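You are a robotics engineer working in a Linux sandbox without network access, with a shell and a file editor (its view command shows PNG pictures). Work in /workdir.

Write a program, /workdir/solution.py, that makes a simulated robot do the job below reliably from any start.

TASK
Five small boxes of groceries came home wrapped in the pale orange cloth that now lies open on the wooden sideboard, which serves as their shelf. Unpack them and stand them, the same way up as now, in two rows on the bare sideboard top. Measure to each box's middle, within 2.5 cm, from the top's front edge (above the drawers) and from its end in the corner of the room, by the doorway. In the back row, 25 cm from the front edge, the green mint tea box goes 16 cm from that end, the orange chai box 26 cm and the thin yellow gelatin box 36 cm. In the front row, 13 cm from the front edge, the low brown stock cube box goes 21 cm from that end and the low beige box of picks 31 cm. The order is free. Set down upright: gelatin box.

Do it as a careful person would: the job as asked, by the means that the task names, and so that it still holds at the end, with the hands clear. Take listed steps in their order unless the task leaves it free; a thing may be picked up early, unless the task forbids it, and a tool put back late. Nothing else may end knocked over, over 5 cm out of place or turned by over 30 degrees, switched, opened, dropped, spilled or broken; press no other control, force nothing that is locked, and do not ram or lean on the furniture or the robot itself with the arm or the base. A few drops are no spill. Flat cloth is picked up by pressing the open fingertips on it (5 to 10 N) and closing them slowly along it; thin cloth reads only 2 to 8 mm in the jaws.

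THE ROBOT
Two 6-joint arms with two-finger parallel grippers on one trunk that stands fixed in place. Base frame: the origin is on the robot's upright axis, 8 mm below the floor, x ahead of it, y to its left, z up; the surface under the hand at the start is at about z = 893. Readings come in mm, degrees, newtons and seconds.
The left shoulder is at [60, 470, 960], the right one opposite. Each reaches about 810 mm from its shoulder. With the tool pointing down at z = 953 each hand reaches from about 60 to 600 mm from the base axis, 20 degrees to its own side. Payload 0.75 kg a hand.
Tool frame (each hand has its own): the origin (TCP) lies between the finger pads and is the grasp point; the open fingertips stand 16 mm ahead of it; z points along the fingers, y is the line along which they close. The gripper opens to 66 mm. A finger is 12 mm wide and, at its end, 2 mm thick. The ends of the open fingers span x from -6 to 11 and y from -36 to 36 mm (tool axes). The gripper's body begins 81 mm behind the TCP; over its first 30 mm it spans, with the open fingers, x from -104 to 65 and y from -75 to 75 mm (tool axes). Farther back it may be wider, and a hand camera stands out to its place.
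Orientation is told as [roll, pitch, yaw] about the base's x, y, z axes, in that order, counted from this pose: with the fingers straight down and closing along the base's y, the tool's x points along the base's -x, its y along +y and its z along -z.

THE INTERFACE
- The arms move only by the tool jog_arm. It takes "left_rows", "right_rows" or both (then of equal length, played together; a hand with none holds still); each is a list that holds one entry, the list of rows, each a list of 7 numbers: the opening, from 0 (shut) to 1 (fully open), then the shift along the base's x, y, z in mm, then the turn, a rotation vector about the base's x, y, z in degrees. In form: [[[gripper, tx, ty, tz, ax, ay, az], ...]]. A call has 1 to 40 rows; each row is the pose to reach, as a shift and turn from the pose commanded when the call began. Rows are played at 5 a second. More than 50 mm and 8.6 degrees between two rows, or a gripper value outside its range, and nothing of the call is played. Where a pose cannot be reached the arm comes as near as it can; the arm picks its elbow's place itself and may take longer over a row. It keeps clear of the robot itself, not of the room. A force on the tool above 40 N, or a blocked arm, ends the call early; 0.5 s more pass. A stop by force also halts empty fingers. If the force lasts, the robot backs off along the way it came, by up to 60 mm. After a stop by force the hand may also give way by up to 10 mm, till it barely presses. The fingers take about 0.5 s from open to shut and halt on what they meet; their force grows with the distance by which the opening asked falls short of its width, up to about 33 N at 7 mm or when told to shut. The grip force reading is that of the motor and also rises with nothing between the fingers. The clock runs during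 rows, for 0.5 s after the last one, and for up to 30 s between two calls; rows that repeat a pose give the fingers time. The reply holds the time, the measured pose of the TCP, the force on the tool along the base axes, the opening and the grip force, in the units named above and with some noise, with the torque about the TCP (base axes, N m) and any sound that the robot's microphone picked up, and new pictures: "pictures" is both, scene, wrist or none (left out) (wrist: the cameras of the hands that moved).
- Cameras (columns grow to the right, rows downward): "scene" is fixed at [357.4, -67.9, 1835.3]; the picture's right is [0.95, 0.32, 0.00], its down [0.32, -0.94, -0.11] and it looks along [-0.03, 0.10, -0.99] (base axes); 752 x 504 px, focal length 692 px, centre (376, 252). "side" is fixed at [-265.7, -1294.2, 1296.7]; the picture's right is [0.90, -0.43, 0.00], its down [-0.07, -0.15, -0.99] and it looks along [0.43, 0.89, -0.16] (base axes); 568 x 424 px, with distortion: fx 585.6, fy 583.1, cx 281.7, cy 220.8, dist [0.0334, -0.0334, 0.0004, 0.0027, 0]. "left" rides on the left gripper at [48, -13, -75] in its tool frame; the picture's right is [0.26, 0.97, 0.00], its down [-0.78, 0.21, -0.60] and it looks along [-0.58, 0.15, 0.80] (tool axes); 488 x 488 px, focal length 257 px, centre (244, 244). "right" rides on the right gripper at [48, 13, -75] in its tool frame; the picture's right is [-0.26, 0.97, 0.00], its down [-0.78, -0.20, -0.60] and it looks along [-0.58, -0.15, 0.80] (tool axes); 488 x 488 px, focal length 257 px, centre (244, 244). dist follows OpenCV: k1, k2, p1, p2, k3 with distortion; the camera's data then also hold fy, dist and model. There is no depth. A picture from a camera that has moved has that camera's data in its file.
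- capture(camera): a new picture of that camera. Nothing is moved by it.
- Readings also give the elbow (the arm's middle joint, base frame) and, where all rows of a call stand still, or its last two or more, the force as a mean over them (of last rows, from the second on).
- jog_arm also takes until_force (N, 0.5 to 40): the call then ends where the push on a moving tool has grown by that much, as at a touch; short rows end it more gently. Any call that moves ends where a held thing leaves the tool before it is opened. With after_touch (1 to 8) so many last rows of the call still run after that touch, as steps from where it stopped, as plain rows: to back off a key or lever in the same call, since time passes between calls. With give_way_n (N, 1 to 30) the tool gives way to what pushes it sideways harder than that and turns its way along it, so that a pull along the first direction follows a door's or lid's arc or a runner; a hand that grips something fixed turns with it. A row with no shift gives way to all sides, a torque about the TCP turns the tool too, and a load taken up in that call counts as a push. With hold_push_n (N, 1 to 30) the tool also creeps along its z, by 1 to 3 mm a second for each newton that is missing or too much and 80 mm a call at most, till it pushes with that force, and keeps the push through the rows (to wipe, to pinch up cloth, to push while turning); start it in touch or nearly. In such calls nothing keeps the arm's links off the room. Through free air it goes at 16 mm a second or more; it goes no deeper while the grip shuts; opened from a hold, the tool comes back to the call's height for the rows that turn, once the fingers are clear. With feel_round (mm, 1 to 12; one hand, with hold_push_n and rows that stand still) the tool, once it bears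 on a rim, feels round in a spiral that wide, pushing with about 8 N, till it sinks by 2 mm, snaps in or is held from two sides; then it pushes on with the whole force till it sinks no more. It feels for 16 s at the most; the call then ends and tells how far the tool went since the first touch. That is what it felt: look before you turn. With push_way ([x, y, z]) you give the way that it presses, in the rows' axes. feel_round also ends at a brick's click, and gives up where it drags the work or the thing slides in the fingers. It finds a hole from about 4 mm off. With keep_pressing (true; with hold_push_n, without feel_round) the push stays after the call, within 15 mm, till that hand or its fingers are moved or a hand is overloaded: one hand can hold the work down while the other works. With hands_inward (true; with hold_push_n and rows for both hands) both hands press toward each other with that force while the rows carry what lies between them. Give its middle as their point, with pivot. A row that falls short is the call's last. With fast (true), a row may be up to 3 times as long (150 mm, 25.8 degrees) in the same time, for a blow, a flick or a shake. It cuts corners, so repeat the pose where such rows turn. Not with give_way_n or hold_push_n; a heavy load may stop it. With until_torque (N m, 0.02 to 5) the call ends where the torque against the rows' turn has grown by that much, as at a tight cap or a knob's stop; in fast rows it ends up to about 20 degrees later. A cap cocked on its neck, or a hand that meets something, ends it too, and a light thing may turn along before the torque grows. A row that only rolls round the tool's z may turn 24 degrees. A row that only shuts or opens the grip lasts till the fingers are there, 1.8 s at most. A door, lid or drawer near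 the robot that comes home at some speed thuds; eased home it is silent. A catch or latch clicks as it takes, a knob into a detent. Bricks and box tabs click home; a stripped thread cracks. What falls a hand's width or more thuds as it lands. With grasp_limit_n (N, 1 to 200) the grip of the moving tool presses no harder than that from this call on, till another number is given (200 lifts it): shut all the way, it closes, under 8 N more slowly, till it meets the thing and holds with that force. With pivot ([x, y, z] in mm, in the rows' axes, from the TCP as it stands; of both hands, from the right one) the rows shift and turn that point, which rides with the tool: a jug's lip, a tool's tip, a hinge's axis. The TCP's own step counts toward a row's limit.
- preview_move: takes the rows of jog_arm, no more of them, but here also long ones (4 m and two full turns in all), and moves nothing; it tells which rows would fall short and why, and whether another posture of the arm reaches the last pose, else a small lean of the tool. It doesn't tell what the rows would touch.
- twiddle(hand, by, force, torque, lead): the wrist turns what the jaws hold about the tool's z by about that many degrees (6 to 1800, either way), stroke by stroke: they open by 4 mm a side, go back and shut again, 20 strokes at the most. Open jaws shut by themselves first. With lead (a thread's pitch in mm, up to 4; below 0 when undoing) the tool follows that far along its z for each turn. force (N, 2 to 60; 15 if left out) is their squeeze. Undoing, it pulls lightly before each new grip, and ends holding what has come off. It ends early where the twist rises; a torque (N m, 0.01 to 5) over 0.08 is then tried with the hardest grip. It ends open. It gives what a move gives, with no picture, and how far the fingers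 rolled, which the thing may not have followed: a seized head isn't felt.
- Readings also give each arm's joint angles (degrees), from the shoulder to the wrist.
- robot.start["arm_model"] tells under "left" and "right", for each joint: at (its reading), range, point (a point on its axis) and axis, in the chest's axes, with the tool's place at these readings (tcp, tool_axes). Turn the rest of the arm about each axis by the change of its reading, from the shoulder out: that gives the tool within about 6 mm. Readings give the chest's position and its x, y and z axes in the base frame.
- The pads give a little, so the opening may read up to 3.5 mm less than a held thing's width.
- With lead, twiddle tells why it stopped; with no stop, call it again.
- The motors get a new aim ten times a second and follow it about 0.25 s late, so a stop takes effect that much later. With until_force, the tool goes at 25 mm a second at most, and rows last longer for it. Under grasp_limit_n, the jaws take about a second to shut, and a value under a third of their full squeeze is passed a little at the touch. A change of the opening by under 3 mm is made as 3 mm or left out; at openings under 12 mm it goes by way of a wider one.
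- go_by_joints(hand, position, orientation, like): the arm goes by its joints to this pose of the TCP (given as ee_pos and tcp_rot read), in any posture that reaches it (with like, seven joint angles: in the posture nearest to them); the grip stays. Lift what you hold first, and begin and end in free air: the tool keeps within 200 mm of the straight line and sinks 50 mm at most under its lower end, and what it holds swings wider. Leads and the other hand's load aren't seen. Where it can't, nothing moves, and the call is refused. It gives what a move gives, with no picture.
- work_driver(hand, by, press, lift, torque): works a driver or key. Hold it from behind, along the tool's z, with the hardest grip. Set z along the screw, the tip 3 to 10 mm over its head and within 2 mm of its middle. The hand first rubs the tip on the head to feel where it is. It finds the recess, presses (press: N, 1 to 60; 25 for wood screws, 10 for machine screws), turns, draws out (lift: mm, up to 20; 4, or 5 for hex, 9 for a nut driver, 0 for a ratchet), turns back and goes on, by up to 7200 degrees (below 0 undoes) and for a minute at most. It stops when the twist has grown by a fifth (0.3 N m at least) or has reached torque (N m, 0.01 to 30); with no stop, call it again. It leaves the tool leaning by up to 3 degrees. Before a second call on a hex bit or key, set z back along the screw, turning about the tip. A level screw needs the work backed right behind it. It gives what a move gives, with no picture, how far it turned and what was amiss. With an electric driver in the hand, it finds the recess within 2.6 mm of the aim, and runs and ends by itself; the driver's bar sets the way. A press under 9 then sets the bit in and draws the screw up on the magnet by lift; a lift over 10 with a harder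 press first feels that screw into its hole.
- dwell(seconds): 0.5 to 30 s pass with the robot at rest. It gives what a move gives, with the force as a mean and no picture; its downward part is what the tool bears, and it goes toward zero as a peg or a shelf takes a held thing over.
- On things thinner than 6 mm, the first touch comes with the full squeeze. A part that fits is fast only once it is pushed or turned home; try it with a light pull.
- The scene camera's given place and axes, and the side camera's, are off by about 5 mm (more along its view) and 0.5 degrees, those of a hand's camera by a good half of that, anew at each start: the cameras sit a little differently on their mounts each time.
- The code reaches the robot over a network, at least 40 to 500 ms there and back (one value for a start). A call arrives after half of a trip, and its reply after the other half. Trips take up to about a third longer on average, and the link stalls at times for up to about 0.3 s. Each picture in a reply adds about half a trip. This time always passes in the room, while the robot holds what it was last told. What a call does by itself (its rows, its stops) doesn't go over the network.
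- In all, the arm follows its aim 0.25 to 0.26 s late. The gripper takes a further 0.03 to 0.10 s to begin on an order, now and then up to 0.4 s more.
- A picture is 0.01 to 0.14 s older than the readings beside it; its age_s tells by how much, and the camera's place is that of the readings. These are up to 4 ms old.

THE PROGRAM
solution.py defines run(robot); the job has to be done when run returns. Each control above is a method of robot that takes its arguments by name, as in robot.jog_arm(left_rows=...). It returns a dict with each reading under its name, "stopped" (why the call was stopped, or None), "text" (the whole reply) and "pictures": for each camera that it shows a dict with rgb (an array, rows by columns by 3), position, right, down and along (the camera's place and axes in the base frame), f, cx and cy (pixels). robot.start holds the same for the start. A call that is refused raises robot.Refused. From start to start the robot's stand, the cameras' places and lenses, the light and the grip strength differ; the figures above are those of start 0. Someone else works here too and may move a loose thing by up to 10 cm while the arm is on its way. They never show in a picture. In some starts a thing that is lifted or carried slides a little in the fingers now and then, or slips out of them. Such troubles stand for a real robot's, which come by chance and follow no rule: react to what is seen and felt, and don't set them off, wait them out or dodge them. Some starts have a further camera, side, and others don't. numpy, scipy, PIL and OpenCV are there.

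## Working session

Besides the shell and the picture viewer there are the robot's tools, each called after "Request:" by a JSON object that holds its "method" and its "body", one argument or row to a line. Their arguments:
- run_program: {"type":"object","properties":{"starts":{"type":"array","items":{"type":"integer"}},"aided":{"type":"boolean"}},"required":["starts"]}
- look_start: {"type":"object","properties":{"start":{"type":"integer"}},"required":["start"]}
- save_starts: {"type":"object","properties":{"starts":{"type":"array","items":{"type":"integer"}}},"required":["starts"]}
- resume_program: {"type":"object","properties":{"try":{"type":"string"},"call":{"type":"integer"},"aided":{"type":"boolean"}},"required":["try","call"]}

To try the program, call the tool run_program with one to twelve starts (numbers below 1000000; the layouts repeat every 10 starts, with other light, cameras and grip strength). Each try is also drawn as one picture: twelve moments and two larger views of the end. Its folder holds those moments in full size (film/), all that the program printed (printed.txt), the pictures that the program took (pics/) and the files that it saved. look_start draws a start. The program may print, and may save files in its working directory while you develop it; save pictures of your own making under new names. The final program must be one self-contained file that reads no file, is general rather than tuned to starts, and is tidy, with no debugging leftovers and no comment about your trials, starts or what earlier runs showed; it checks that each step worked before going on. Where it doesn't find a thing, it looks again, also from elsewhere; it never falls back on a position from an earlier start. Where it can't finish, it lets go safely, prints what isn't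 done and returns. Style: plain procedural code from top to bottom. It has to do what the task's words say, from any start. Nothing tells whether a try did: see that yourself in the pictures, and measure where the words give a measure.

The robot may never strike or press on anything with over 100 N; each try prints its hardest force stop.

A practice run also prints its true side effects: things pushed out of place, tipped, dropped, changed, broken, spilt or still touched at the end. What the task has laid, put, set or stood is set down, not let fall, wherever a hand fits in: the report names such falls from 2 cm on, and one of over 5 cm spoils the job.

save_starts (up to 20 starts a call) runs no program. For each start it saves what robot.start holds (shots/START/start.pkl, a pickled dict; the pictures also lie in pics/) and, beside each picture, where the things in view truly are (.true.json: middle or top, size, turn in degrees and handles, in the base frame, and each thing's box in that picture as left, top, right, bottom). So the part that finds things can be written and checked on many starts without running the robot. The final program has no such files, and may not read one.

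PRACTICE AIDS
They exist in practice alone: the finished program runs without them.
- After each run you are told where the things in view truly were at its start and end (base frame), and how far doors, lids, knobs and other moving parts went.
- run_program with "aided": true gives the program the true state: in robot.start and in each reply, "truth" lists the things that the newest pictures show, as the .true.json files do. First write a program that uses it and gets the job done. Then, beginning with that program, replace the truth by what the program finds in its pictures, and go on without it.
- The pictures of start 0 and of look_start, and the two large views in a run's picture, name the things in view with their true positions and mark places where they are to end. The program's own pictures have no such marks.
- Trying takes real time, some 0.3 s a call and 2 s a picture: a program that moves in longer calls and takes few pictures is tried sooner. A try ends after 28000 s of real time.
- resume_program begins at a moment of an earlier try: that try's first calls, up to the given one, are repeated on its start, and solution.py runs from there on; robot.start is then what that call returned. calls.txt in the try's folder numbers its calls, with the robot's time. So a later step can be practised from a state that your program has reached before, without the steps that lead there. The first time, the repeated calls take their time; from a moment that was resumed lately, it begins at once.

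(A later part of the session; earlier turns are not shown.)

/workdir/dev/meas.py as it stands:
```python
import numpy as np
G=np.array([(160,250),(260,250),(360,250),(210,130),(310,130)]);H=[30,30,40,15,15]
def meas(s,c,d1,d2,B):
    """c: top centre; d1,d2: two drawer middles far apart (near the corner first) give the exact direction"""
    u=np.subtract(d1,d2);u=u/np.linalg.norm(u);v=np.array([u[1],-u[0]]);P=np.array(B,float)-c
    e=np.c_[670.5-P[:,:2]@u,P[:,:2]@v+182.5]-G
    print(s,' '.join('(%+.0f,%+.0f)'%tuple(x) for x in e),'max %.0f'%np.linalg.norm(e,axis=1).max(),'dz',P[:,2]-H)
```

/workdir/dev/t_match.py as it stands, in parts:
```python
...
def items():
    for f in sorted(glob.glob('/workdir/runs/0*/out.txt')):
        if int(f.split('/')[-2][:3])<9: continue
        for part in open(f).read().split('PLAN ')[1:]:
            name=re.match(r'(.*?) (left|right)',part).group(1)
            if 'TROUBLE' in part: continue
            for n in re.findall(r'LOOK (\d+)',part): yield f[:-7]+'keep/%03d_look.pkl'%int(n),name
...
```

View /workdir/runs/016_start53/film.png

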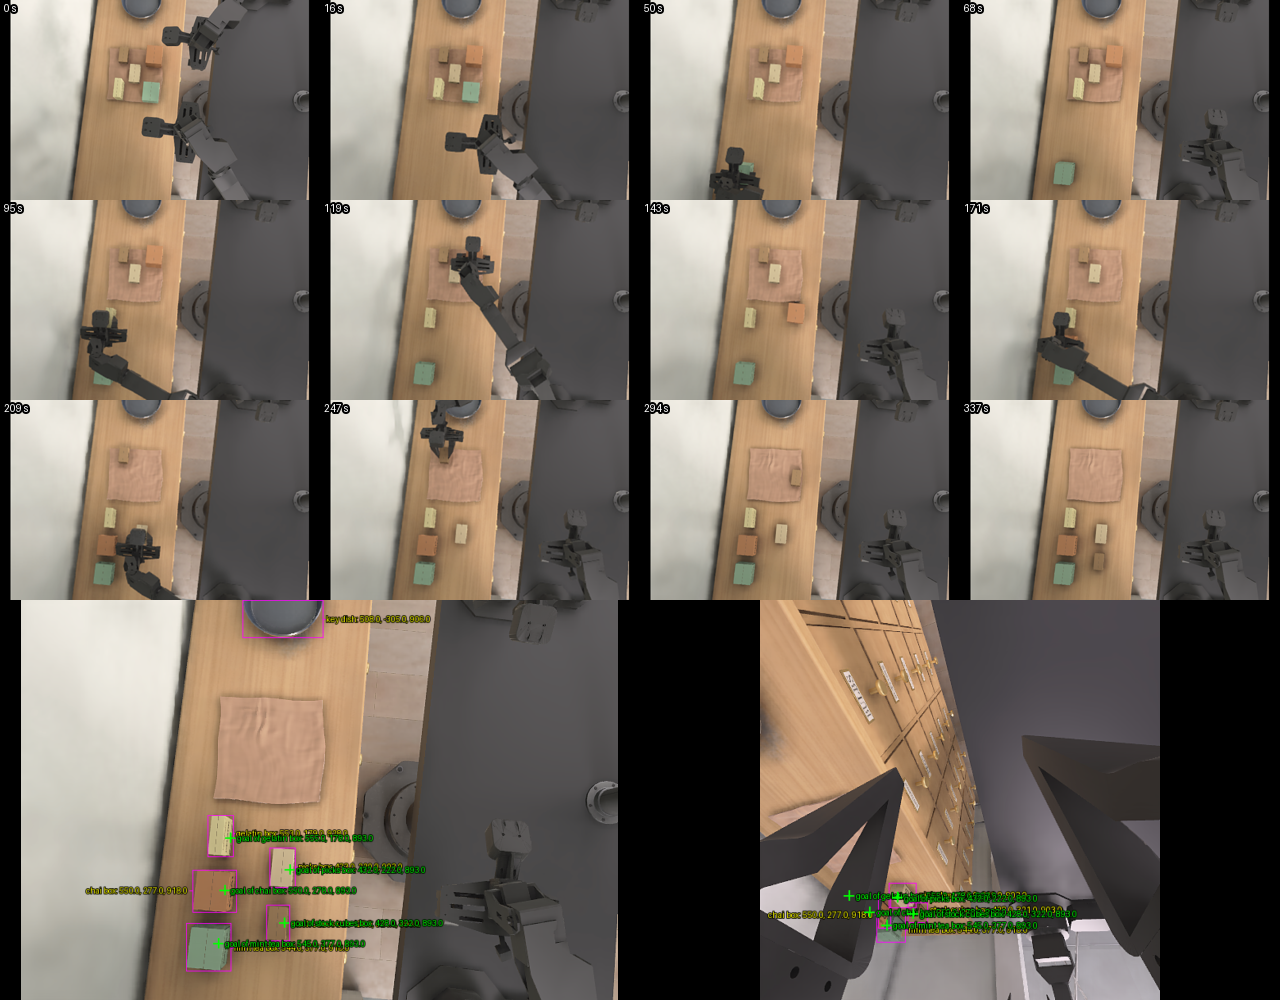

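Request:
{"method": "run_program", "body": {
  "starts": [1056,2057,3058,4059,5060,6061,7062,8063,9064,10065,11070,12071],
  "aided": false
}}

```text
start 1056: the program ran to its end; ended at 266 s after 106 calls; force stops 0; side effects: none; picture: runs/017_start1056/film.png
truly, at the start (base frame, mm): mint tea box middle [407.0, 112.0, 913.0], turned 93.0 degrees; sideboard top top [490.0, -86.0, 878.0], turned -87.0 degrees; chai box middle [415.0, -28.0, 913.0], turned 93.0 degrees; gelatin box middle [527.0, 118.0, 923.0], turned 93.0 degrees; stock cubes box middle [534.0, -21.0, 898.0], turned 93.0 degrees; picks box middle [481.0, 46.0, 898.0], turned 93.0 degrees; air fryer temperature dial middle [349.0, -559.0, 1109.0], turned to 0.0 degrees (shut 0.0, open 270.0); air fryer basket middle [421.0, -600.0, 966.0], slid to 0.0 (shut 0.0, open 195.0); air fryer middle [501.0, -596.0, 1033.0], turned -87.0 degrees; key dish middle [500.0, -256.0, 896.0], turned 93.0 degrees; microfibre cloth middle [481.0, 46.0, 881.0], its own corners [[598.0, -46.0, 881.0], [575.0, 157.0, 882.0], [370.0, 134.0, 881.0], [393.0, -69.0, 881.0]], 100% lying open; matches drawer middle [420.0, 233.0, 744.0], slid to 0.0 (shut 0.0, open 260.0); tealights drawer middle [408.0, 447.0, 744.0], slid to 0.0 (shut 0.0, open 260.0); air fryer plug middle [684.0, -356.0, 1043.0], turned -87.0 degrees; pencils drawer middle [455.0, -410.0, 744.0], slid to 0.0 (shut 0.0, open 260.0)
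truly, at the end (base frame, mm): mint tea box middle [530.0, 421.0, 908.0], turned 93.0 degrees; sideboard top top [490.0, -86.0, 878.0], turned -87.0 degrees; chai box middle [535.0, 323.0, 908.0], turned 93.0 degrees; gelatin box middle [540.0, 224.0, 918.0], turned 93.0 degrees; stock cubes box middle [414.0, 364.0, 893.0], turned 93.0 degrees; picks box middle [419.0, 265.0, 893.0], turned 93.0 degrees; air fryer temperature dial middle [349.0, -559.0, 1109.0], turned to 0.0 degrees (shut 0.0, open 270.0); key dish middle [500.0, -256.0, 896.0], turned 93.0 degrees
truly, parts that move: air fryer temperature dial turns from 0 (shut) to 270 (open) degrees: 0 at the start, 0 to 0 on the way, 0 at the end; air fryer basket slides from 0 (shut) to 195 (open) mm: 0 at the start, 0 to 0 on the way, 0 at the end; matches drawer slides from 0 (shut) to 260 (open) mm: 0 at the start, 0 to 0 on the way, 0 at the end; tealights drawer slides from 0 (shut) to 260 (open) mm: 0 at the start, 0 to 0 on the way, 0 at the end; pencils drawer slides from 0 (shut) to 260 (open) mm: 0 at the start, 0 to 0 on the way, 0 at the end; batteries drawer slides from 0 (shut) to 260 (open) mm: 0 at the start, 0 to 0 on the way, 0 at the end; bulbs drawer slides from 0 (shut) to 260 (open) mm: 0 at the start, 0 to 0 on the way, 0 at the end; pegs drawer slides from 0 (shut) to 260 (open) mm: 0 at the start, 0 to 0 on the way, 0 at the end

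start 2057: the program ran to its end; ended at 278 s after 98 calls; force stops 0; side effects: none; picture: runs/017_start2057/film.png
truly, at the start (base frame, mm): mint tea box middle [381.0, 112.0, 916.0], turned 96.0 degrees; sideboard top top [475.0, -82.0, 881.0], turned -84.0 degrees; chai box middle [396.0, -28.0, 916.0], turned 96.0 degrees; gelatin box middle [501.0, 124.0, 925.0], turned 96.0 degrees; stock cubes box middle [515.0, -15.0, 901.0], turned 96.0 degrees; picks box middle [458.0, 49.0, 901.0], turned 96.0 degrees; air fryer temperature dial middle [358.0, -562.0, 1111.0], turned to 0.0 degrees (shut 0.0, open 270.0); air fryer timer dial middle [367.0, -651.0, 1111.0], turned to 0.0 degrees (shut 0.0, open 270.0); air fryer basket middle [431.0, -599.0, 969.0], slid to 0.0 (shut 0.0, open 195.0); air fryer middle [511.0, -591.0, 1036.0], turned -84.0 degrees; matches drawer middle [388.0, 233.0, 747.0], slid to 0.0 (shut 0.0, open 260.0); tealights drawer middle [365.0, 446.0, 747.0], slid to 0.0 (shut 0.0, open 260.0); microfibre cloth middle [458.0, 49.0, 883.0], its own corners [[580.0, -37.0, 884.0], [547.0, 165.0, 885.0], [343.0, 132.0, 883.0], [377.0, -70.0, 883.0]], 100% lying open; key dish middle [493.0, -251.0, 899.0], turned 96.0 degrees; air fryer plug middle [682.0, -341.0, 1046.0], turned -84.0 degrees; pencils drawer middle [456.0, -408.0, 747.0], slid to 0.0 (shut 0.0, open 260.0)
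truly, at the end (base frame, mm): mint tea box middle [491.0, 434.0, 911.0], turned 96.0 degrees; sideboard top top [475.0, -82.0, 881.0], turned -84.0 degrees; chai box middle [504.0, 336.0, 911.0], turned 97.0 degrees; gelatin box middle [509.0, 238.0, 921.0], turned 96.0 degrees; stock cubes box middle [377.0, 369.0, 896.0], turned 97.0 degrees; picks box middle [387.0, 274.0, 896.0], turned 95.0 degrees; air fryer temperature dial middle [358.0, -562.0, 1111.0], turned to 0.0 degrees (shut 0.0, open 270.0); key dish middle [493.0, -251.0, 899.0], turned 96.0 degrees; microfibre cloth middle [458.0, 49.0, 883.0], its own corners [[580.0, -37.0, 884.0], [547.0, 165.0, 885.0], [343.0, 132.0, 885.0], [377.0, -70.0, 884.0]], 100% lying open; matches drawer middle [388.0, 233.0, 747.0], slid to 0.0 (shut 0.0, open 260.0)
truly, parts that move: air fryer temperature dial turns from 0 (shut) to 270 (open) degrees: 0 at the start, 0 to 0 on the way, 0 at the end; air fryer timer dial turns from 0 (shut) to 270 (open) degrees: 0 at the start, 0 to 0 on the way, 0 at the end; air fryer basket slides from 0 (shut) to 195 (open) mm: 0 at the start, 0 to 0 on the way, 0 at the end; matches drawer slides from 0 (shut) to 260 (open) mm: 0 at the start, 0 to 0 on the way, 0 at the end; tealights drawer slides from 0 (shut) to 260 (open) mm: 0 at the start, 0 to 0 on the way, 0 at the end; pencils drawer slides from 0 (shut) to 260 (open) mm: 0 at the start, 0 to 0 on the way, 0 at the end; batteries drawer slides from 0 (shut) to 260 (open) mm: 0 at the start, 0 to 0 on the way, 0 at the end; bulbs drawer slides from 0 (shut) to 260 (open) mm: 0 at the start, 0 to 0 on the way, 0 at the end

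start 3058: the program ran to its end; ended at 268 s after 91 calls; force stops 0; side effects: none; picture: runs/017_start3058/film.png
truly, at the start (base frame, mm): mint tea box middle [374.0, 94.0, 922.0], turned 93.0 degrees; sideboard top top [456.0, -105.0, 887.0], turned -87.0 degrees; chai box middle [381.0, -46.0, 922.0], turned 93.0 degrees; gelatin box middle [494.0, 99.0, 932.0], turned 93.0 degrees; stock cubes box middle [500.0, -41.0, 907.0], turned 93.0 degrees; picks box middle [447.0, 27.0, 907.0], turned 93.0 degrees; air fryer temperature dial middle [311.0, -577.0, 1117.0], turned to 0.0 degrees (shut 0.0, open 270.0); air fryer timer dial middle [316.0, -667.0, 1117.0], turned to 0.0 degrees (shut 0.0, open 270.0); air fryer middle [463.0, -615.0, 1042.0], turned -87.0 degrees; air fryer basket middle [383.0, -619.0, 975.0], slid to 0.0 (shut 0.0, open 195.0); tealights drawer middle [377.0, 429.0, 753.0], slid to 0.0 (shut 0.0, open 260.0); matches drawer middle [387.0, 214.0, 753.0], slid to 0.0 (shut 0.0, open 260.0); key dish middle [464.0, -275.0, 905.0], turned 93.0 degrees; air fryer plug middle [648.0, -376.0, 1052.0], turned -87.0 degrees; microfibre cloth middle [447.0, 27.0, 890.0], its own corners [[564.0, -66.0, 890.0], [542.0, 138.0, 891.0], [337.0, 116.0, 890.0], [359.0, -87.0, 890.0]], 100% lying open; air fryer cord middle [635.0, -459.0, 916.0]
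truly, at the end (base frame, mm): mint tea box middle [507.0, 411.0, 917.0], turned 93.0 degrees; sideboard top top [456.0, -105.0, 887.0], turned -87.0 degrees; chai box middle [514.0, 313.0, 917.0], turned 94.0 degrees; gelatin box middle [510.0, 210.0, 927.0], turned 92.0 degrees; stock cubes box middle [390.0, 356.0, 902.0], turned 93.0 degrees; picks box middle [390.0, 254.0, 902.0], turned 93.0 degrees; air fryer temperature dial middle [311.0, -577.0, 1117.0], turned to 0.0 degrees (shut 0.0, open 270.0); key dish middle [464.0, -275.0, 905.0], turned 93.0 degrees; microfibre cloth middle [447.0, 27.0, 890.0], its own corners [[564.0, -66.0, 890.0], [542.0, 138.0, 891.0], [337.0, 116.0, 891.0], [359.0, -87.0, 891.0]], 100% lying open; matches drawer middle [387.0, 214.0, 753.0], slid to 0.0 (shut 0.0, open 260.0)
truly, parts that move: air fryer temperature dial turns from 0 (shut) to 270 (open) degrees: 0 at the start, 0 to 0 on the way, 0 at the end; air fryer timer dial turns from 0 (shut) to 270 (open) degrees: 0 at the start, 0 to 0 on the way, 0 at the end; air fryer basket slides from 0 (shut) to 195 (open) mm: 0 at the start, 0 to 0 on the way, 0 at the end; tealights drawer slides from 0 (shut) to 260 (open) mm: 0 at the start, 0 to 0 on the way, 0 at the end; matches drawer slides from 0 (shut) to 260 (open) mm: 0 at the start, 0 to 0 on the way, 0 at the end; pencils drawer slides from 0 (shut) to 260 (open) mm: 0 at the start, 0 to 0 on the way, 0 at the end; bulbs drawer slides from 0 (shut) to 260 (open) mm: 0 at the start, 0 to 0 on the way, 0 at the end; batteries drawer slides from 0 (shut) to 260 (open) mm: 0 at the start, 0 to 0 on the way, 0 at the end

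start 4059: the program ran to its end; ended at 337 s after 109 calls; force stops 0; side effects: none; picture: runs/017_start4059/film.png
truly, at the start (base frame, mm): mint tea box middle [370.0, 75.0, 924.0], turned 94.0 degrees; sideboard top top [457.0, -121.0, 889.0], turned -86.0 degrees; chai box middle [380.0, -65.0, 924.0], turned 94.0 degrees; gelatin box middle [489.0, 84.0, 934.0], turned 94.0 degrees; stock cubes box middle [500.0, -56.0, 909.0], turned 94.0 degrees; picks box middle [445.0, 10.0, 909.0], turned 94.0 degrees; microfibre cloth middle [445.0, 10.0, 891.0], its own corners [[564.0, -79.0, 892.0], [536.0, 123.0, 893.0], [332.0, 96.0, 891.0], [360.0, -106.0, 891.0]], 100% lying open; batteries drawer middle [396.0, -18.0, 755.0], slid to 0.0 (shut 0.0, open 260.0); tealights drawer middle [363.0, 410.0, 755.0], slid to 0.0 (shut 0.0, open 260.0); key dish middle [470.0, -291.0, 907.0], turned 94.0 degrees; matches drawer middle [380.0, 196.0, 755.0], slid to 0.0 (shut 0.0, open 260.0); bulbs drawer middle [413.0, -232.0, 755.0], slid to 0.0 (shut 0.0, open 260.0)
truly, at the end (base frame, mm): mint tea box middle [486.0, 392.0, 919.0], turned 94.0 degrees; sideboard top top [457.0, -121.0, 889.0], turned -86.0 degrees; chai box middle [496.0, 290.0, 919.0], turned 95.0 degrees; gelatin box middle [502.0, 192.0, 929.0], turned 93.0 degrees; stock cubes box middle [372.0, 335.0, 904.0], turned 94.0 degrees; picks box middle [379.0, 233.0, 904.0], turned 94.0 degrees; key dish middle [470.0, -291.0, 907.0], turned 94.0 degrees; air fryer temperature dial middle [327.0, -598.0, 1119.0], turned to 0.0 degrees (shut 0.0, open 270.0); matches drawer middle [380.0, 196.0, 755.0], slid to 0.0 (shut 0.0, open 260.0); microfibre cloth middle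 [445.0, 10.0, 892.0], its own corners [[564.0, -79.0, 892.0], [536.0, 124.0, 893.0], [336.0, 92.0, 893.0], [360.0, -105.0, 892.0]], 100% lying open
truly, parts that move: batteries drawer slides from 0 (shut) to 260 (open) mm: 0 at the start, 0 to 0 on the way, 0 at the end; tealights drawer slides from 0 (shut) to 260 (open) mm: 0 at the start, 0 to 0 on the way, 0 at the end; matches drawer slides from 0 (shut) to 260 (open) mm: 0 at the start, 0 to 0 on the way, 0 at the end; bulbs drawer slides from 0 (shut) to 260 (open) mm: 0 at the start, 0 to 0 on the way, 0 at the end; pegs drawer slides from 0 (shut) to 260 (open) mm: 0 at the start, 0 to 0 on the way, 0 at the end; stamps drawer slides from 0 (shut) to 260 (open) mm: 0 at the start, 0 to 0 on the way, 0 at the end; keys drawer slides from 0 (shut) to 260 (open) mm: 0 at the start, 0 to 0 on the way, 0 at the end; air fryer temperature dial turns from 0 (shut) to 270 (open) degrees: 0 at the start, 0 to 0 on the way, 0 at the end

start 5060: the program ran to its end; ended at 382 s after 140 calls; force stops 0; side effects: none; picture: runs/017_start5060/film.png
truly, at the start (base frame, mm): mint tea box middle [394.0, 25.0, 928.0], turned 84.0 degrees; sideboard top top [446.0, -184.0, 893.0], turned -96.0 degrees; chai box middle [380.0, -115.0, 928.0], turned 84.0 degrees; gelatin box middle [513.0, 12.0, 938.0], turned 84.0 degrees; stock cubes box middle [499.0, -127.0, 913.0], turned 84.0 degrees; picks box middle [456.0, -52.0, 913.0], turned 84.0 degrees; microfibre cloth middle [456.0, -52.0, 896.0], its own corners [[558.0, -161.0, 896.0], [567.0, 43.0, 897.0], [361.0, 52.0, 896.0], [352.0, -152.0, 896.0]], 100% lying open; batteries drawer middle [404.0, -72.0, 760.0], slid to 0.0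 (shut 0.0, open 260.0); matches drawer middle [425.0, 142.0, 760.0], slid to 0.0 (shut 0.0, open 260.0); tealights drawer middle [446.0, 356.0, 760.0], slid to 0.0 (shut 0.0, open 260.0); key dish middle [429.0, -353.0, 911.0], turned 84.0 degrees; bulbs drawer middle [382.0, -285.0, 760.0], slid to 0.0 (shut 0.0, open 260.0)
truly, at the end (base frame, mm): mint tea box middle [570.0, 319.0, 923.0], turned 83.0 degrees; sideboard top top [446.0, -184.0, 893.0], turned -96.0 degrees; chai box middle [559.0, 219.0, 923.0], turned 84.0 degrees; gelatin box middle [547.0, 118.0, 933.0], turned 85.0 degrees; stock cubes box middle [446.0, 280.0, 908.0], turned 84.0 degrees; picks box middle [438.0, 181.0, 908.0], turned 85.0 degrees; key dish middle [429.0, -353.0, 911.0], turned 84.0 degrees; air fryer temperature dial middle [233.0, -630.0, 1124.0], turned to 0.0 degrees (shut 0.0, open 270.0); microfibre cloth middle [456.0, -52.0, 896.0], its own corners [[558.0, -161.0, 896.0], [566.0, 43.0, 897.0], [361.0, 52.0, 898.0], [352.0, -152.0, 897.0]], 100% lying open; bulbs drawer middle [382.0, -285.0, 760.0], slid to 0.0 (shut 0.0, open 260.0)
truly, parts that move: batteries drawer slides from 0 (shut) to 260 (open) mm: 0 at the start, 0 to 0 on the way, 0 at the end; matches drawer slides from 0 (shut) to 260 (open) mm: 0 at the start, 0 to 0 on the way, 0 at the end; tealights drawer slides from 0 (shut) to 260 (open) mm: 0 at the start, 0 to 0 on the way, 0 at the end; bulbs drawer slides from 0 (shut) to 260 (open) mm: 0 at the start, 0 to 0 on the way, 0 at the end; stamps drawer slides from 0 (shut) to 260 (open) mm: 0 at the start, 0 to 0 on the way, 0 at the end; pegs drawer slides from 0 (shut) to 260 (open) mm: 0 at the start, 0 to 0 on the way, 0 at the end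; keys drawer slides from 0 (shut) to 260 (open) mm: 0 at the start, 0 to 0 on the way, 0 at the end; air fryer temperature dial turns from 0 (shut) to 270 (open) degrees: 0 at the start, 0 to 0 on the way, 0 at the end

start 6061: the program ran to its end; ended at 299 s after 119 calls; force stops 0; side effects: none; picture: runs/017_start6061/film.png
truly, at the start (base frame, mm): mint tea box middle [413.0, 55.0, 922.0], turned 88.0 degrees; sideboard top top [478.0, -150.0, 886.0], turned -92.0 degrees; chai box middle [408.0, -85.0, 922.0], turned 88.0 degrees; gelatin box middle [533.0, 50.0, 931.0], turned 88.0 degrees; stock cubes box middle [528.0, -90.0, 907.0], turned 88.0 degrees; picks box middle [481.0, -18.0, 907.0], turned 88.0 degrees; microfibre cloth middle [481.0, -18.0, 889.0], its own corners [[589.0, -121.0, 889.0], [585.0, 84.0, 891.0], [379.0, 80.0, 889.0], [383.0, -124.0, 889.0]], 100% lying open; batteries drawer middle [429.0, -41.0, 753.0], slid to 0.0 (shut 0.0, open 260.0); key dish middle [471.0, -320.0, 905.0], turned 88.0 degrees; tealights drawer middle [446.0, 388.0, 753.0], slid to 0.0 (shut 0.0, open 260.0); matches drawer middle [437.0, 174.0, 753.0], slid to 0.0 (shut 0.0, open 260.0); bulbs drawer middle [421.0, -255.0, 753.0], slid to 0.0 (shut 0.0, open 260.0)
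truly, at the end (base frame, mm): mint tea box middle [570.0, 352.0, 916.0], turned 88.0 degrees; sideboard top top [478.0, -150.0, 886.0], turned -92.0 degrees; chai box middle [565.0, 255.0, 916.0], turned 87.0 degrees; gelatin box middle [563.0, 159.0, 926.0], turned 89.0 degrees; stock cubes box middle [450.0, 308.0, 901.0], turned 89.0 degrees; picks box middle [447.0, 209.0, 901.0], turned 89.0 degrees; key dish middle [471.0, -320.0, 905.0], turned 88.0 degrees
truly, parts that move: batteries drawer slides from 0 (shut) to 260 (open) mm: 0 at the start, 0 to 0 on the way, 0 at the end; tealights drawer slides from 0 (shut) to 260 (open) mm: 0 at the start, 0 to 0 on the way, 0 at the end; matches drawer slides from 0 (shut) to 260 (open) mm: 0 at the start, 0 to 0 on the way, 0 at the end; bulbs drawer slides from 0 (shut) to 260 (open) mm: 0 at the start, 0 to 0 on the way, 0 at the end; stamps drawer slides from 0 (shut) to 260 (open) mm: 0 at the start, 0 to 0 on the way, 0 at the end; pegs drawer slides from 0 (shut) to 260 (open) mm: 0 at the start, 0 to 0 on the way, 0 at the end; keys drawer slides from 0 (shut) to 260 (open) mm: 0 at the start, 0 to 0 on the way, 0 at the end; air fryer temperature dial turns from 0 (shut) to 270 (open) degrees: 0 at the start, 0 to 0 on the way, 0 at the end

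start 7062: the program ran to its end; ended at 271 s after 92 calls; force stops 0; side effects: none; picture: runs/017_start7062/film.png
truly, at the start (base frame, mm): mint tea box middle [376.0, 85.0, 923.0], turned 92.0 degrees; sideboard top top [456.0, -114.0, 888.0], turned -88.0 degrees; chai box middle [381.0, -55.0, 923.0], turned 92.0 degrees; gelatin box middle [496.0, 90.0, 933.0], turned 92.0 degrees; stock cubes box middle [501.0, -50.0, 908.0], turned 92.0 degrees; picks box middle [448.0, 18.0, 908.0], turned 92.0 degrees; air fryer temperature dial middle [306.0, -585.0, 1118.0], turned to 0.0 degrees (shut 0.0, open 270.0); air fryer middle [457.0, -624.0, 1043.0], turned -88.0 degrees; air fryer basket middle [377.0, -627.0, 976.0], slid to 0.0 (shut 0.0, open 195.0); key dish middle [462.0, -284.0, 906.0], turned 92.0 degrees; air fryer plug middle [645.0, -387.0, 1053.0], turned -88.0 degrees; air fryer cord middle [631.0, -470.0, 917.0]; pencils drawer middle [415.0, -438.0, 754.0], slid to 0.0 (shut 0.0, open 260.0); microfibre cloth middle [448.0, 18.0, 891.0], its own corners [[564.0, -76.0, 891.0], [544.0, 128.0, 892.0], [339.0, 108.0, 891.0], [359.0, -95.0, 891.0]], 100% lying open; matches drawer middle [391.0, 206.0, 754.0], slid to 0.0 (shut 0.0, open 260.0)
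truly, at the end (base frame, mm): mint tea box middle [508.0, 398.0, 918.0], turned 92.0 degrees; sideboard top top [456.0, -114.0, 888.0], turned -88.0 degrees; chai box middle [514.0, 299.0, 918.0], turned 92.0 degrees; gelatin box middle [512.0, 197.0, 928.0], turned 92.0 degrees; stock cubes box middle [391.0, 345.0, 903.0], turned 92.0 degrees; picks box middle [392.0, 243.0, 903.0], turned 91.0 degrees; air fryer temperature dial middle [306.0, -585.0, 1118.0], turned to 0.0 degrees (shut 0.0, open 270.0); key dish middle [462.0, -284.0, 906.0], turned 92.0 degrees; matches drawer middle [391.0, 206.0, 754.0], slid to 0.0 (shut 0.0, open 260.0); microfibre cloth middle [448.0, 18.0, 891.0], its own corners [[564.0, -76.0, 891.0], [544.0, 128.0, 892.0], [339.0, 108.0, 892.0], [359.0, -95.0, 892.0]], 100% lying open
truly, parts that move: air fryer temperature dial turns from 0 (shut) to 270 (open) degrees: 0 at the start, 0 to 0 on the way, 0 at the end; air fryer basket slides from 0 (shut) to 195 (open) mm: 0 at the start, 0 to 0 on the way, 0 at the end; pencils drawer slides from 0 (shut) to 260 (open) mm: 0 at the start, 0 to 0 on the way, 0 at the end; matches drawer slides from 0 (shut) to 260 (open) mm: 0 at the start, 0 to 0 on the way, 0 at the end; bulbs drawer slides from 0 (shut) to 260 (open) mm: 0 at the start, 0 to 0 on the way, 0 at the end; batteries drawer slides from 0 (shut) to 260 (open) mm: 0 at the start, 0 to 0 on the way, 0 at the end; tealights drawer slides from 0 (shut) to 260 (open) mm: 0 at the start, 0 to 0 on the way, 0 at the end; pegs drawer slides from 0 (shut) to 260 (open) mm: 0 at the start, 0 to 0 on the way, 0 at the end

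start 8063: the program ran to its end; ended at 331 s after 128 calls; force stops 0; side effects: none; picture: runs/017_start8063/film.png
truly, at the start (base frame, mm): mint tea box middle [418.0, 63.0, 923.0], turned 93.0 degrees; sideboard top top [500.0, -135.0, 888.0], turned -87.0 degrees; chai box middle [424.0, -77.0, 923.0], turned 93.0 degrees; gelatin box middle [538.0, 68.0, 933.0], turned 93.0 degrees; stock cubes box middle [544.0, -71.0, 908.0], turned 93.0 degrees; picks box middle [491.0, -4.0, 908.0], turned 93.0 degrees; microfibre cloth middle [491.0, -4.0, 891.0], its own corners [[608.0, -96.0, 891.0], [586.0, 107.0, 892.0], [381.0, 86.0, 891.0], [403.0, -118.0, 891.0]], 100% lying open; batteries drawer middle [441.0, -31.0, 754.0], slid to 0.0 (shut 0.0, open 260.0); key dish middle [508.0, -305.0, 906.0], turned 93.0 degrees; tealights drawer middle [421.0, 398.0, 754.0], slid to 0.0 (shut 0.0, open 260.0); matches drawer middle [431.0, 184.0, 754.0], slid to 0.0 (shut 0.0, open 260.0); bulbs drawer middle [452.0, -245.0, 754.0], slid to 0.0 (shut 0.0, open 260.0)
truly, at the end (base frame, mm): mint tea box middle [543.0, 376.0, 918.0], turned 92.0 degrees; sideboard top top [500.0, -135.0, 888.0], turned -87.0 degrees; chai box middle [550.0, 277.0, 918.0], turned 93.0 degrees; gelatin box middle [553.0, 179.0, 928.0], turned 94.0 degrees; stock cubes box middle [427.0, 319.0, 903.0], turned 93.0 degrees; picks box middle [433.0, 223.0, 903.0], turned 93.0 degrees; key dish middle [508.0, -305.0, 906.0], turned 93.0 degrees
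truly, parts that move: batteries drawer slides from 0 (shut) to 260 (open) mm: 0 at the start, 0 to 0 on the way, 0 at the end; tealights drawer slides from 0 (shut) to 260 (open) mm: 0 at the start, 0 to 0 on the way, 0 at the end; matches drawer slides from 0 (shut) to 260 (open) mm: 0 at the start, 0 to 0 on the way, 0 at the end; bulbs drawer slides from 0 (shut) to 260 (open) mm: 0 at the start, 0 to 0 on the way, 0 at the end; pegs drawer slides from 0 (shut) to 260 (open) mm: 0 at the start, 0 to 0 on the way, 0 at the end; stamps drawer slides from 0 (shut) to 260 (open) mm: 0 at the start, 0 to 0 on the way, 0 at the end; keys drawer slides from 0 (shut) to 260 (open) mm: 0 at the start, 0 to 0 on the way, 0 at the end; air fryer temperature dial turns from 0 (shut) to 270 (open) degrees: 0 at the start, 0 to 0 on the way, 0 at the end

start 9064: the program ran to its end; ended at 278 s after 106 calls; force stops 0; side effects: none; picture: runs/017_start9064/film.png
truly, at the start (base frame, mm): mint tea box middle [400.0, 70.0, 928.0], turned 93.0 degrees; sideboard top top [482.0, -128.0, 893.0], turned -87.0 degrees; chai box middle [407.0, -70.0, 928.0], turned 93.0 degrees; gelatin box middle [520.0, 76.0, 938.0], turned 93.0 degrees; stock cubes box middle [527.0, -64.0, 913.0], turned 93.0 degrees; picks box middle [473.0, 4.0, 913.0], turned 93.0 degrees; microfibre cloth middle [473.0, 3.0, 896.0], its own corners [[590.0, -89.0, 896.0], [569.0, 114.0, 897.0], [364.0, 93.0, 896.0], [385.0, -110.0, 896.0]], 100% lying open; matches drawer middle [414.0, 191.0, 760.0], slid to 0.0 (shut 0.0, open 260.0); tealights drawer middle [404.0, 405.0, 760.0], slid to 0.0 (shut 0.0, open 260.0); batteries drawer middle [424.0, -23.0, 760.0], slid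 to 0.0 (shut 0.0, open 260.0); key dish middle [490.0, -298.0, 911.0], turned 93.0 degrees; bulbs drawer middle [434.0, -238.0, 760.0], slid to 0.0 (shut 0.0, open 260.0)
truly, at the end (base frame, mm): mint tea box middle [531.0, 387.0, 923.0], turned 93.0 degrees; sideboard top top [482.0, -128.0, 893.0], turned -87.0 degrees; chai box middle [535.0, 286.0, 923.0], turned 93.0 degrees; gelatin box middle [537.0, 183.0, 933.0], turned 94.0 degrees; stock cubes box middle [415.0, 329.0, 908.0], turned 94.0 degrees; picks box middle [420.0, 231.0, 908.0], turned 93.0 degrees; air fryer temperature dial middle [337.0, -600.0, 1124.0], turned to 0.0 degrees (shut 0.0, open 270.0); key dish middle [490.0, -298.0, 911.0], turned 93.0 degrees
truly, parts that move: matches drawer slides from 0 (shut) to 260 (open) mm: 0 at the start, 0 to 0 on the way, 0 at the end; tealights drawer slides from 0 (shut) to 260 (open) mm: 0 at the start, 0 to 0 on the way, 0 at the end; batteries drawer slides from 0 (shut) to 260 (open) mm: 0 at the start, 0 to 0 on the way, 0 at the end; bulbs drawer slides from 0 (shut) to 260 (open) mm: 0 at the start, 0 to 0 on the way, 0 at the end; pegs drawer slides from 0 (shut) to 260 (open) mm: 0 at the start, 0 to 0 on the way, 0 at the end; stamps drawer slides from 0 (shut) to 260 (open) mm: 0 at the start, 0 to 0 on the way, 0 at the end; keys drawer slides from 0 (shut) to 260 (open) mm: 0 at the start, 0 to 0 on the way, 0 at the end; air fryer temperature dial turns from 0 (shut) to 270 (open) degrees: 0 at the start, 0 to 0 on the way, 0 at the end

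start 10065: the program ran to its end; ended at 267 s after 105 calls; force stops 0; side effects: none; picture: runs/017_start10065/film.png
truly, at the start (base frame, mm): mint tea box middle [392.0, 96.0, 917.0], turned 96.0 degrees; sideboard top top [485.0, -97.0, 882.0], turned -84.0 degrees; chai box middle [407.0, -43.0, 917.0], turned 96.0 degrees; gelatin box middle [512.0, 108.0, 927.0], turned 96.0 degrees; stock cubes box middle [526.0, -31.0, 902.0], turned 96.0 degrees; picks box middle [469.0, 34.0, 902.0], turned 96.0 degrees; microfibre cloth middle [469.0, 34.0, 885.0], its own corners [[591.0, -52.0, 885.0], [558.0, 149.0, 886.0], [354.0, 117.0, 885.0], [387.0, -85.0, 885.0]], 100% lying open; batteries drawer middle [421.0, 4.0, 749.0], slid to 0.0 (shut 0.0, open 260.0); matches drawer middle [399.0, 218.0, 749.0], slid to 0.0 (shut 0.0, open 260.0); key dish middle [502.0, -266.0, 900.0], turned 96.0 degrees; bulbs drawer middle [443.0, -209.0, 749.0], slid to 0.0 (shut 0.0, open 260.0)
truly, at the end (base frame, mm): mint tea box middle [507.0, 417.0, 912.0], turned 96.0 degrees; sideboard top top [485.0, -97.0, 882.0], turned -84.0 degrees; chai box middle [517.0, 318.0, 912.0], turned 96.0 degrees; gelatin box middle [524.0, 219.0, 922.0], turned 96.0 degrees; stock cubes box middle [395.0, 357.0, 897.0], turned 97.0 degrees; picks box middle [403.0, 255.0, 897.0], turned 96.0 degrees; air fryer temperature dial middle [367.0, -577.0, 1113.0], turned to 0.0 degrees (shut 0.0, open 270.0); key dish middle [502.0, -266.0, 900.0], turned 96.0 degrees
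truly, parts that move: batteries drawer slides from 0 (shut) to 260 (open) mm: 0 at the start, 0 to 0 on the way, 0 at the end; matches drawer slides from 0 (shut) to 260 (open) mm: 0 at the start, 0 to 0 on the way, 0 at the end; bulbs drawer slides from 0 (shut) to 260 (open) mm: 0 at the start, 0 to 0 on the way, 0 at the end; pegs drawer slides from 0 (shut) to 260 (open) mm: 0 at the start, 0 to 0 on the way, 0 at the end; stamps drawer slides from 0 (shut) to 260 (open) mm: 0 at the start, 0 to 0 on the way, 0 at the end; keys drawer slides from 0 (shut) to 260 (open) mm: 0 at the start, 0 to 0 on the way, 0 at the end; air fryer temperature dial turns from 0 (shut) to 270 (open) degrees: 0 at the start, 0 to 0 on the way, 0 at the end; buttons drawer slides from 0 (shut) to 260 (open) mm: 0 at the start, 0 to 0 on the way, 0 at the end

start 11070: the program ran to its end; ended at 326 s after 121 calls; force stops 0; side effects: none; picture: runs/017_start11070/film.png
truly, at the start (base frame, mm): mint tea box middle [394.0, 25.0, 928.0], turned 84.0 degrees; sideboard top top [446.0, -184.0, 893.0], turned -96.0 degrees; chai box middle [380.0, -115.0, 928.0], turned 84.0 degrees; gelatin box middle [513.0, 12.0, 938.0], turned 84.0 degrees; stock cubes box middle [499.0, -127.0, 913.0], turned 84.0 degrees; picks box middle [456.0, -52.0, 913.0], turned 84.0 degrees; microfibre cloth middle [456.0, -52.0, 896.0], its own corners [[558.0, -161.0, 896.0], [567.0, 43.0, 897.0], [361.0, 52.0, 896.0], [352.0, -152.0, 896.0]], 100% lying open; batteries drawer middle [404.0, -72.0, 760.0], slid to 0.0 (shut 0.0, open 260.0); matches drawer middle [425.0, 142.0, 760.0], slid to 0.0 (shut 0.0, open 260.0); tealights drawer middle [446.0, 356.0, 760.0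], slid to 0.0 (shut 0.0, open 260.0); key dish middle [429.0, -353.0, 911.0], turned 84.0 degrees; bulbs drawer middle [382.0, -285.0, 760.0], slid to 0.0 (shut 0.0, open 260.0)
truly, at the end (base frame, mm): mint tea box middle [573.0, 315.0, 923.0], turned 84.0 degrees; sideboard top top [446.0, -184.0, 893.0], turned -96.0 degrees; chai box middle [558.0, 216.0, 923.0], turned 84.0 degrees; gelatin box middle [549.0, 119.0, 933.0], turned 86.0 degrees; stock cubes box middle [450.0, 278.0, 908.0], turned 84.0 degrees; picks box middle [438.0, 178.0, 908.0], turned 85.0 degrees; key dish middle [429.0, -353.0, 911.0], turned 84.0 degrees; microfibre cloth middle [456.0, -52.0, 896.0], its own corners [[558.0, -161.0, 896.0], [567.0, 43.0, 897.0], [361.0, 52.0, 898.0], [352.0, -152.0, 897.0]], 100% lying open; bulbs drawer middle [382.0, -285.0, 760.0], slid to 0.0 (shut 0.0, open 260.0)
truly, parts that move: batteries drawer slides from 0 (shut) to 260 (open) mm: 0 at the start, 0 to 0 on the way, 0 at the end; matches drawer slides from 0 (shut) to 260 (open) mm: 0 at the start, 0 to 0 on the way, 0 at the end; tealights drawer slides from 0 (shut) to 260 (open) mm: 0 at the start, 0 to 0 on the way, 0 at the end; bulbs drawer slides from 0 (shut) to 260 (open) mm: 0 at the start, 0 to 0 on the way, 0 at the end; stamps drawer slides from 0 (shut) to 260 (open) mm: 0 at the start, 0 to 0 on the way, 0 at the end; pegs drawer slides from 0 (shut) to 260 (open) mm: 0 at the start, 0 to 0 on the way, 0 at the end; keys drawer slides from 0 (shut) to 260 (open) mm: 0 at the start, 0 to 0 on the way, 0 at the end; air fryer temperature dial turns from 0 (shut) to 270 (open) degrees: 0 at the start, 0 to 0 on the way, 0 at the end

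start 12071: the program ran to its end; ended at 312 s after 123 calls; force stops 0; side effects: none; picture: runs/017_start12071/film.png
truly, at the start (base frame, mm): mint tea box middle [413.0, 54.0, 922.0], turned 88.0 degrees; sideboard top top [478.0, -150.0, 886.0], turned -92.0 degrees; chai box middle [408.0, -86.0, 922.0], turned 88.0 degrees; gelatin box middle [533.0, 49.0, 931.0], turned 88.0 degrees; stock cubes box middle [528.0, -90.0, 907.0], turned 88.0 degrees; picks box middle [481.0, -18.0, 907.0], turned 88.0 degrees; microfibre cloth middle [481.0, -18.0, 889.0], its own corners [[589.0, -121.0, 889.0], [585.0, 83.0, 891.0], [379.0, 80.0, 889.0], [383.0, -124.0, 889.0]], 100% lying open; batteries drawer middle [429.0, -41.0, 753.0], slid to 0.0 (shut 0.0, open 260.0); matches drawer middle [437.0, 174.0, 753.0], slid to 0.0 (shut 0.0, open 260.0); tealights drawer middle [446.0, 388.0, 753.0], slid to 0.0 (shut 0.0, open 260.0); key dish middle [471.0, -320.0, 905.0], turned 88.0 degrees; bulbs drawer middle [420.0, -255.0, 753.0], slid to 0.0 (shut 0.0, open 260.0)
truly, at the end (base frame, mm): mint tea box middle [571.0, 353.0, 916.0], turned 87.0 degrees; sideboard top top [478.0, -150.0, 886.0], turned -92.0 degrees; chai box middle [566.0, 252.0, 916.0], turned 87.0 degrees; gelatin box middle [559.0, 156.0, 926.0], turned 88.0 degrees; stock cubes box middle [450.0, 308.0, 901.0], turned 88.0 degrees; picks box middle [443.0, 209.0, 901.0], turned 88.0 degrees; key dish middle [471.0, -320.0, 905.0], turned 88.0 degrees
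truly, parts that move: batteries drawer slides from 0 (shut) to 260 (open) mm: 0 at the start, 0 to 0 on the way, 0 at the end; matches drawer slides from 0 (shut) to 260 (open) mm: 0 at the start, 0 to 0 on the way, 0 at the end; tealights drawer slides from 0 (shut) to 260 (open) mm: 0 at the start, 0 to 0 on the way, 0 at the end; bulbs drawer slides from 0 (shut) to 260 (open) mm: 0 at the start, 0 to 0 on the way, 0 at the end; stamps drawer slides from 0 (shut) to 260 (open) mm: 0 at the start, 0 to 0 on the way, 0 at the end; pegs drawer slides from 0 (shut) to 260 (open) mm: 0 at the start, 0 to 0 on the way, 0 at the end; keys drawer slides from 0 (shut) to 260 (open) mm: 0 at the start, 0 to 0 on the way, 0 at the end; air fryer temperature dial turns from 0 (shut) to 270 (open) degrees: 0 at the start, 0 to 0 on the way, 0 at the end
```

```bash
cd /workdir/dev; python - <<'E'
from meas import *
L={6:((490,-86,878),(408,447),(455,-410)),7:((475,-82,881),(365,446),(433,-194)),8:((456,-105,887),(377,429),(408,-214)),9:((457,-121,889),(363,410),(413,-232)),0:((446,-184,893),(446,356),(382,-285)),1:((478,-150,886),(446,388),(421,-255)),2:((456,-114,888),(383,420),(415,-438)),3:((500,-135,888),(421,398),(452,-245)),4:((482,-128,893),(404,405),(434,-238)),5:((485,-97,882),(399,218),(443,-209))}
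R={1056:[(530,421,908),(535,323,908),(540,224,918),(414,364,893),(419,265,893)],
2057:[(491,434,911),(504,336,911),(509,238,921),(377,369,896),(387,274,896)],
3058:[(507,411,917),(514,313,917),(510,210,927),(390,356,902),(390,254,902)],
4059:[(486,392,919),(496,290,919),(502,192,929),(372,335,904),(379,233,904)],
5060:[(570,319,923),(559,219,923),(547,118,933),(446,280,908),(438,181,908)],
6061:[(570,352,916),(565,255,916),(563,159,926),(450,308,901),(447,209,901)],
7062:[(508,398,918),(514,299,918),(512,197,928),(391,345,903),(392,243,903)],
8063:[(543,376,918),(550,277,918),(553,179,928),(427,319,903),(433,223,903)],
9064:[(531,387,923),(535,286,923),(537,183,933),(415,329,908),(420,231,908)],
10065:[(507,417,912),(517,318,912),(524,219,922),(395,357,897),(403,255,897)],
11070:[(573,315,923),(558,216,923),(549,119,933),(450,278,908),(438,178,908)],
12071:[(571,353,916),(566,252,916),(559,156,926),(450,308,901),(443,209,901)]}
for s,B in R.items(): meas(s,*L[s%10],B)
E
cd ../runs; grep -c . 01[67]_*/printed.txt | grep -v ':0'; grep -il "stopped\|left the tool" 01[67]_*/calls.txt; for r in 016_* 017_*; do echo -n "$r:$(grep -c capture $r/calls.txt) "; done; echo; head -5 017_start5060/calls.txt; cmp ../solution.py 017_start5060/solution.py && cmp ../solution.py 016_start46/solution.py && echo same
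```

```text
1056 (+6,+0) (+5,-0) (+4,-1) (+7,+1) (+6,+1) max 7 dz [0. 0. 0. 0. 0.]
2057 (-1,+3) (-2,+6) (-4,+0) (+2,+3) (-3,+3) max 6 dz [0. 0. 0. 0. 0.]
3058 (-2,+8) (-4,+11) (-2,+2) (-3,+9) (-1,+4) max 11 dz [0. 0. 0. 0. 0.]
4059 (+1,+1) (+4,+3) (+2,+2) (-1,+3) (+2,+2) max 5 dz [0. 0. 0. 0. 0.]
5060 (-2,+6) (-2,+5) (-0,+3) (-1,+6) (-2,+8) max 8 dz [0. 0. 0. 0. 0.]
6061 (+5,+5) (+2,+4) (-2,+5) (+4,+7) (+3,+8) max 8 dz [0. 0. 0. 0. 0.]
7062 (+1,+4) (-0,+6) (+2,+0) (-1,+5) (+1,+2) max 6 dz [0. 0. 0. 0. 0.]
8063 (+2,+0) (+1,+2) (-1,+1) (+4,+1) (-0,+3) max 4 dz [0. 0. 0. 0. 0.]
9064 (-2,+5) (-1,+5) (+2,+2) (+1,+7) (-1,+7) max 7 dz [0. 0. 0. 0. 0.]
10065 (+1,+7) (+1,+7) (+0,+4) (-0,+10) (+2,+7) max 10 dz [0. 0. 0. 0. 0.]
11070 (+1,+9) (+1,+4) (-1,+5) (+0,+11) (+1,+9) max 11 dz [0. 0. 0. 0. 0.]
12071 (+4,+6) (+5,+5) (+2,+2) (+4,+7) (+3,+4) max 8 dz [0. 0. 0. 0. 0.]
016_start53/printed.txt:1
016_start46:8 016_start47:8 016_start48:8 016_start49:9 016_start50:10 016_start51:10 016_start52:8 016_start53:10 016_start54:9 016_start55:9 017_start10065:9 017_start1056:9 017_start11070:10 017_start12071:10 017_start2057:8 017_start3058:8 017_start4059:9 017_start5060:11 017_start6061:10 017_start7062:8 017_start8063:10 017_start9064:9 
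1 4.3 s jog_arm
2 8.6 s jog_arm
3 8.7 s capture
4 9.9 s capture
5 15.8 s jog_arm
same
```

View /workdir/runs/017_start5060/film.png

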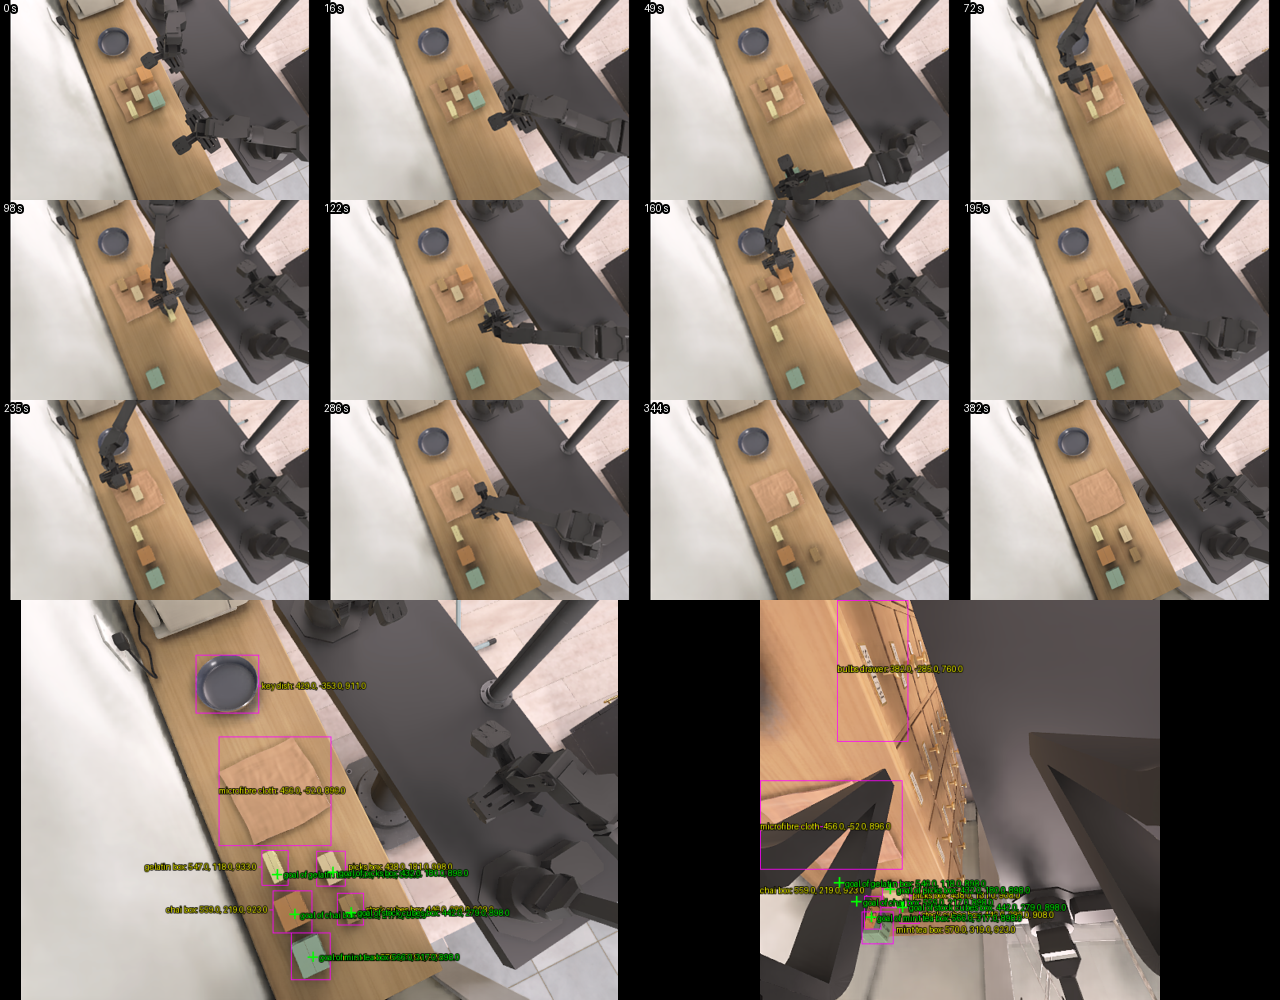

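```bash
cd /workdir; grep -nE '^(import|from) ' solution.py; grep -nE 'open\(|pickle|/workdir|truth|#dev|devlog' solution.py; grep -n 'print(' solution.py; cmp solution.py runs/017_start12071/solution.py && echo "identical to the tested file"; sed -n '/^def run/,$p' solution.py
```

```text
2:import functools
3:import itertools
5:import cv2
6:import numpy as np
7:from scipy import ndimage, spatial
1008:        print("not done: the edges of the sideboard top were not found, so no box was moved")
1018:            print(f"{plan['name']} box: {trouble}; looking again")
1025:        print(f"not done: the {name} box was not found standing on the top")
1027:        print(f"not done: the {box['name']} box could not be brought to its place")
identical to the tested file
def run(robot):
    arms = [make_arm(robot.start, name) for name in ("left", "right")]
    for arm in arms:
        find_mount(arm, robot.start["pictures"][arm["name"]])
        park(robot, arm)
    room = find_room(robot)
    if room:
        survey(robot, room, arms)
    if not room or room["end"] is None:
        print("not done: the edges of the sideboard top were not found, so no box was moved")
        return
    last = None
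    for _ in range(MOST_MOVES):
        plan = plan_next(room, arms, misplaced(room, GOOD_ENOUGH), last)
        if not plan:
            break
        last, gripping = plan["name"], room["boxes"][plan["name"]]["pose"] @ plan["hold"]
        trouble = transfer(robot, room, plan)
        if trouble:
            print(f"{plan['name']} box: {trouble}; looking again")
            room["failed"][plan["name"]].append(gripping)
            last = None
        let_go(robot, room, plan)
        park(robot, plan["arm"])
        survey(robot, room, arms)
    for name in sorted(BOXES.keys() - room["boxes"].keys()):
        print(f"not done: the {name} box was not found standing on the top")
    for box in misplaced(room, TOO_FAR):
        print(f"not done: the {box['name']} box could not be brought to its place")
```

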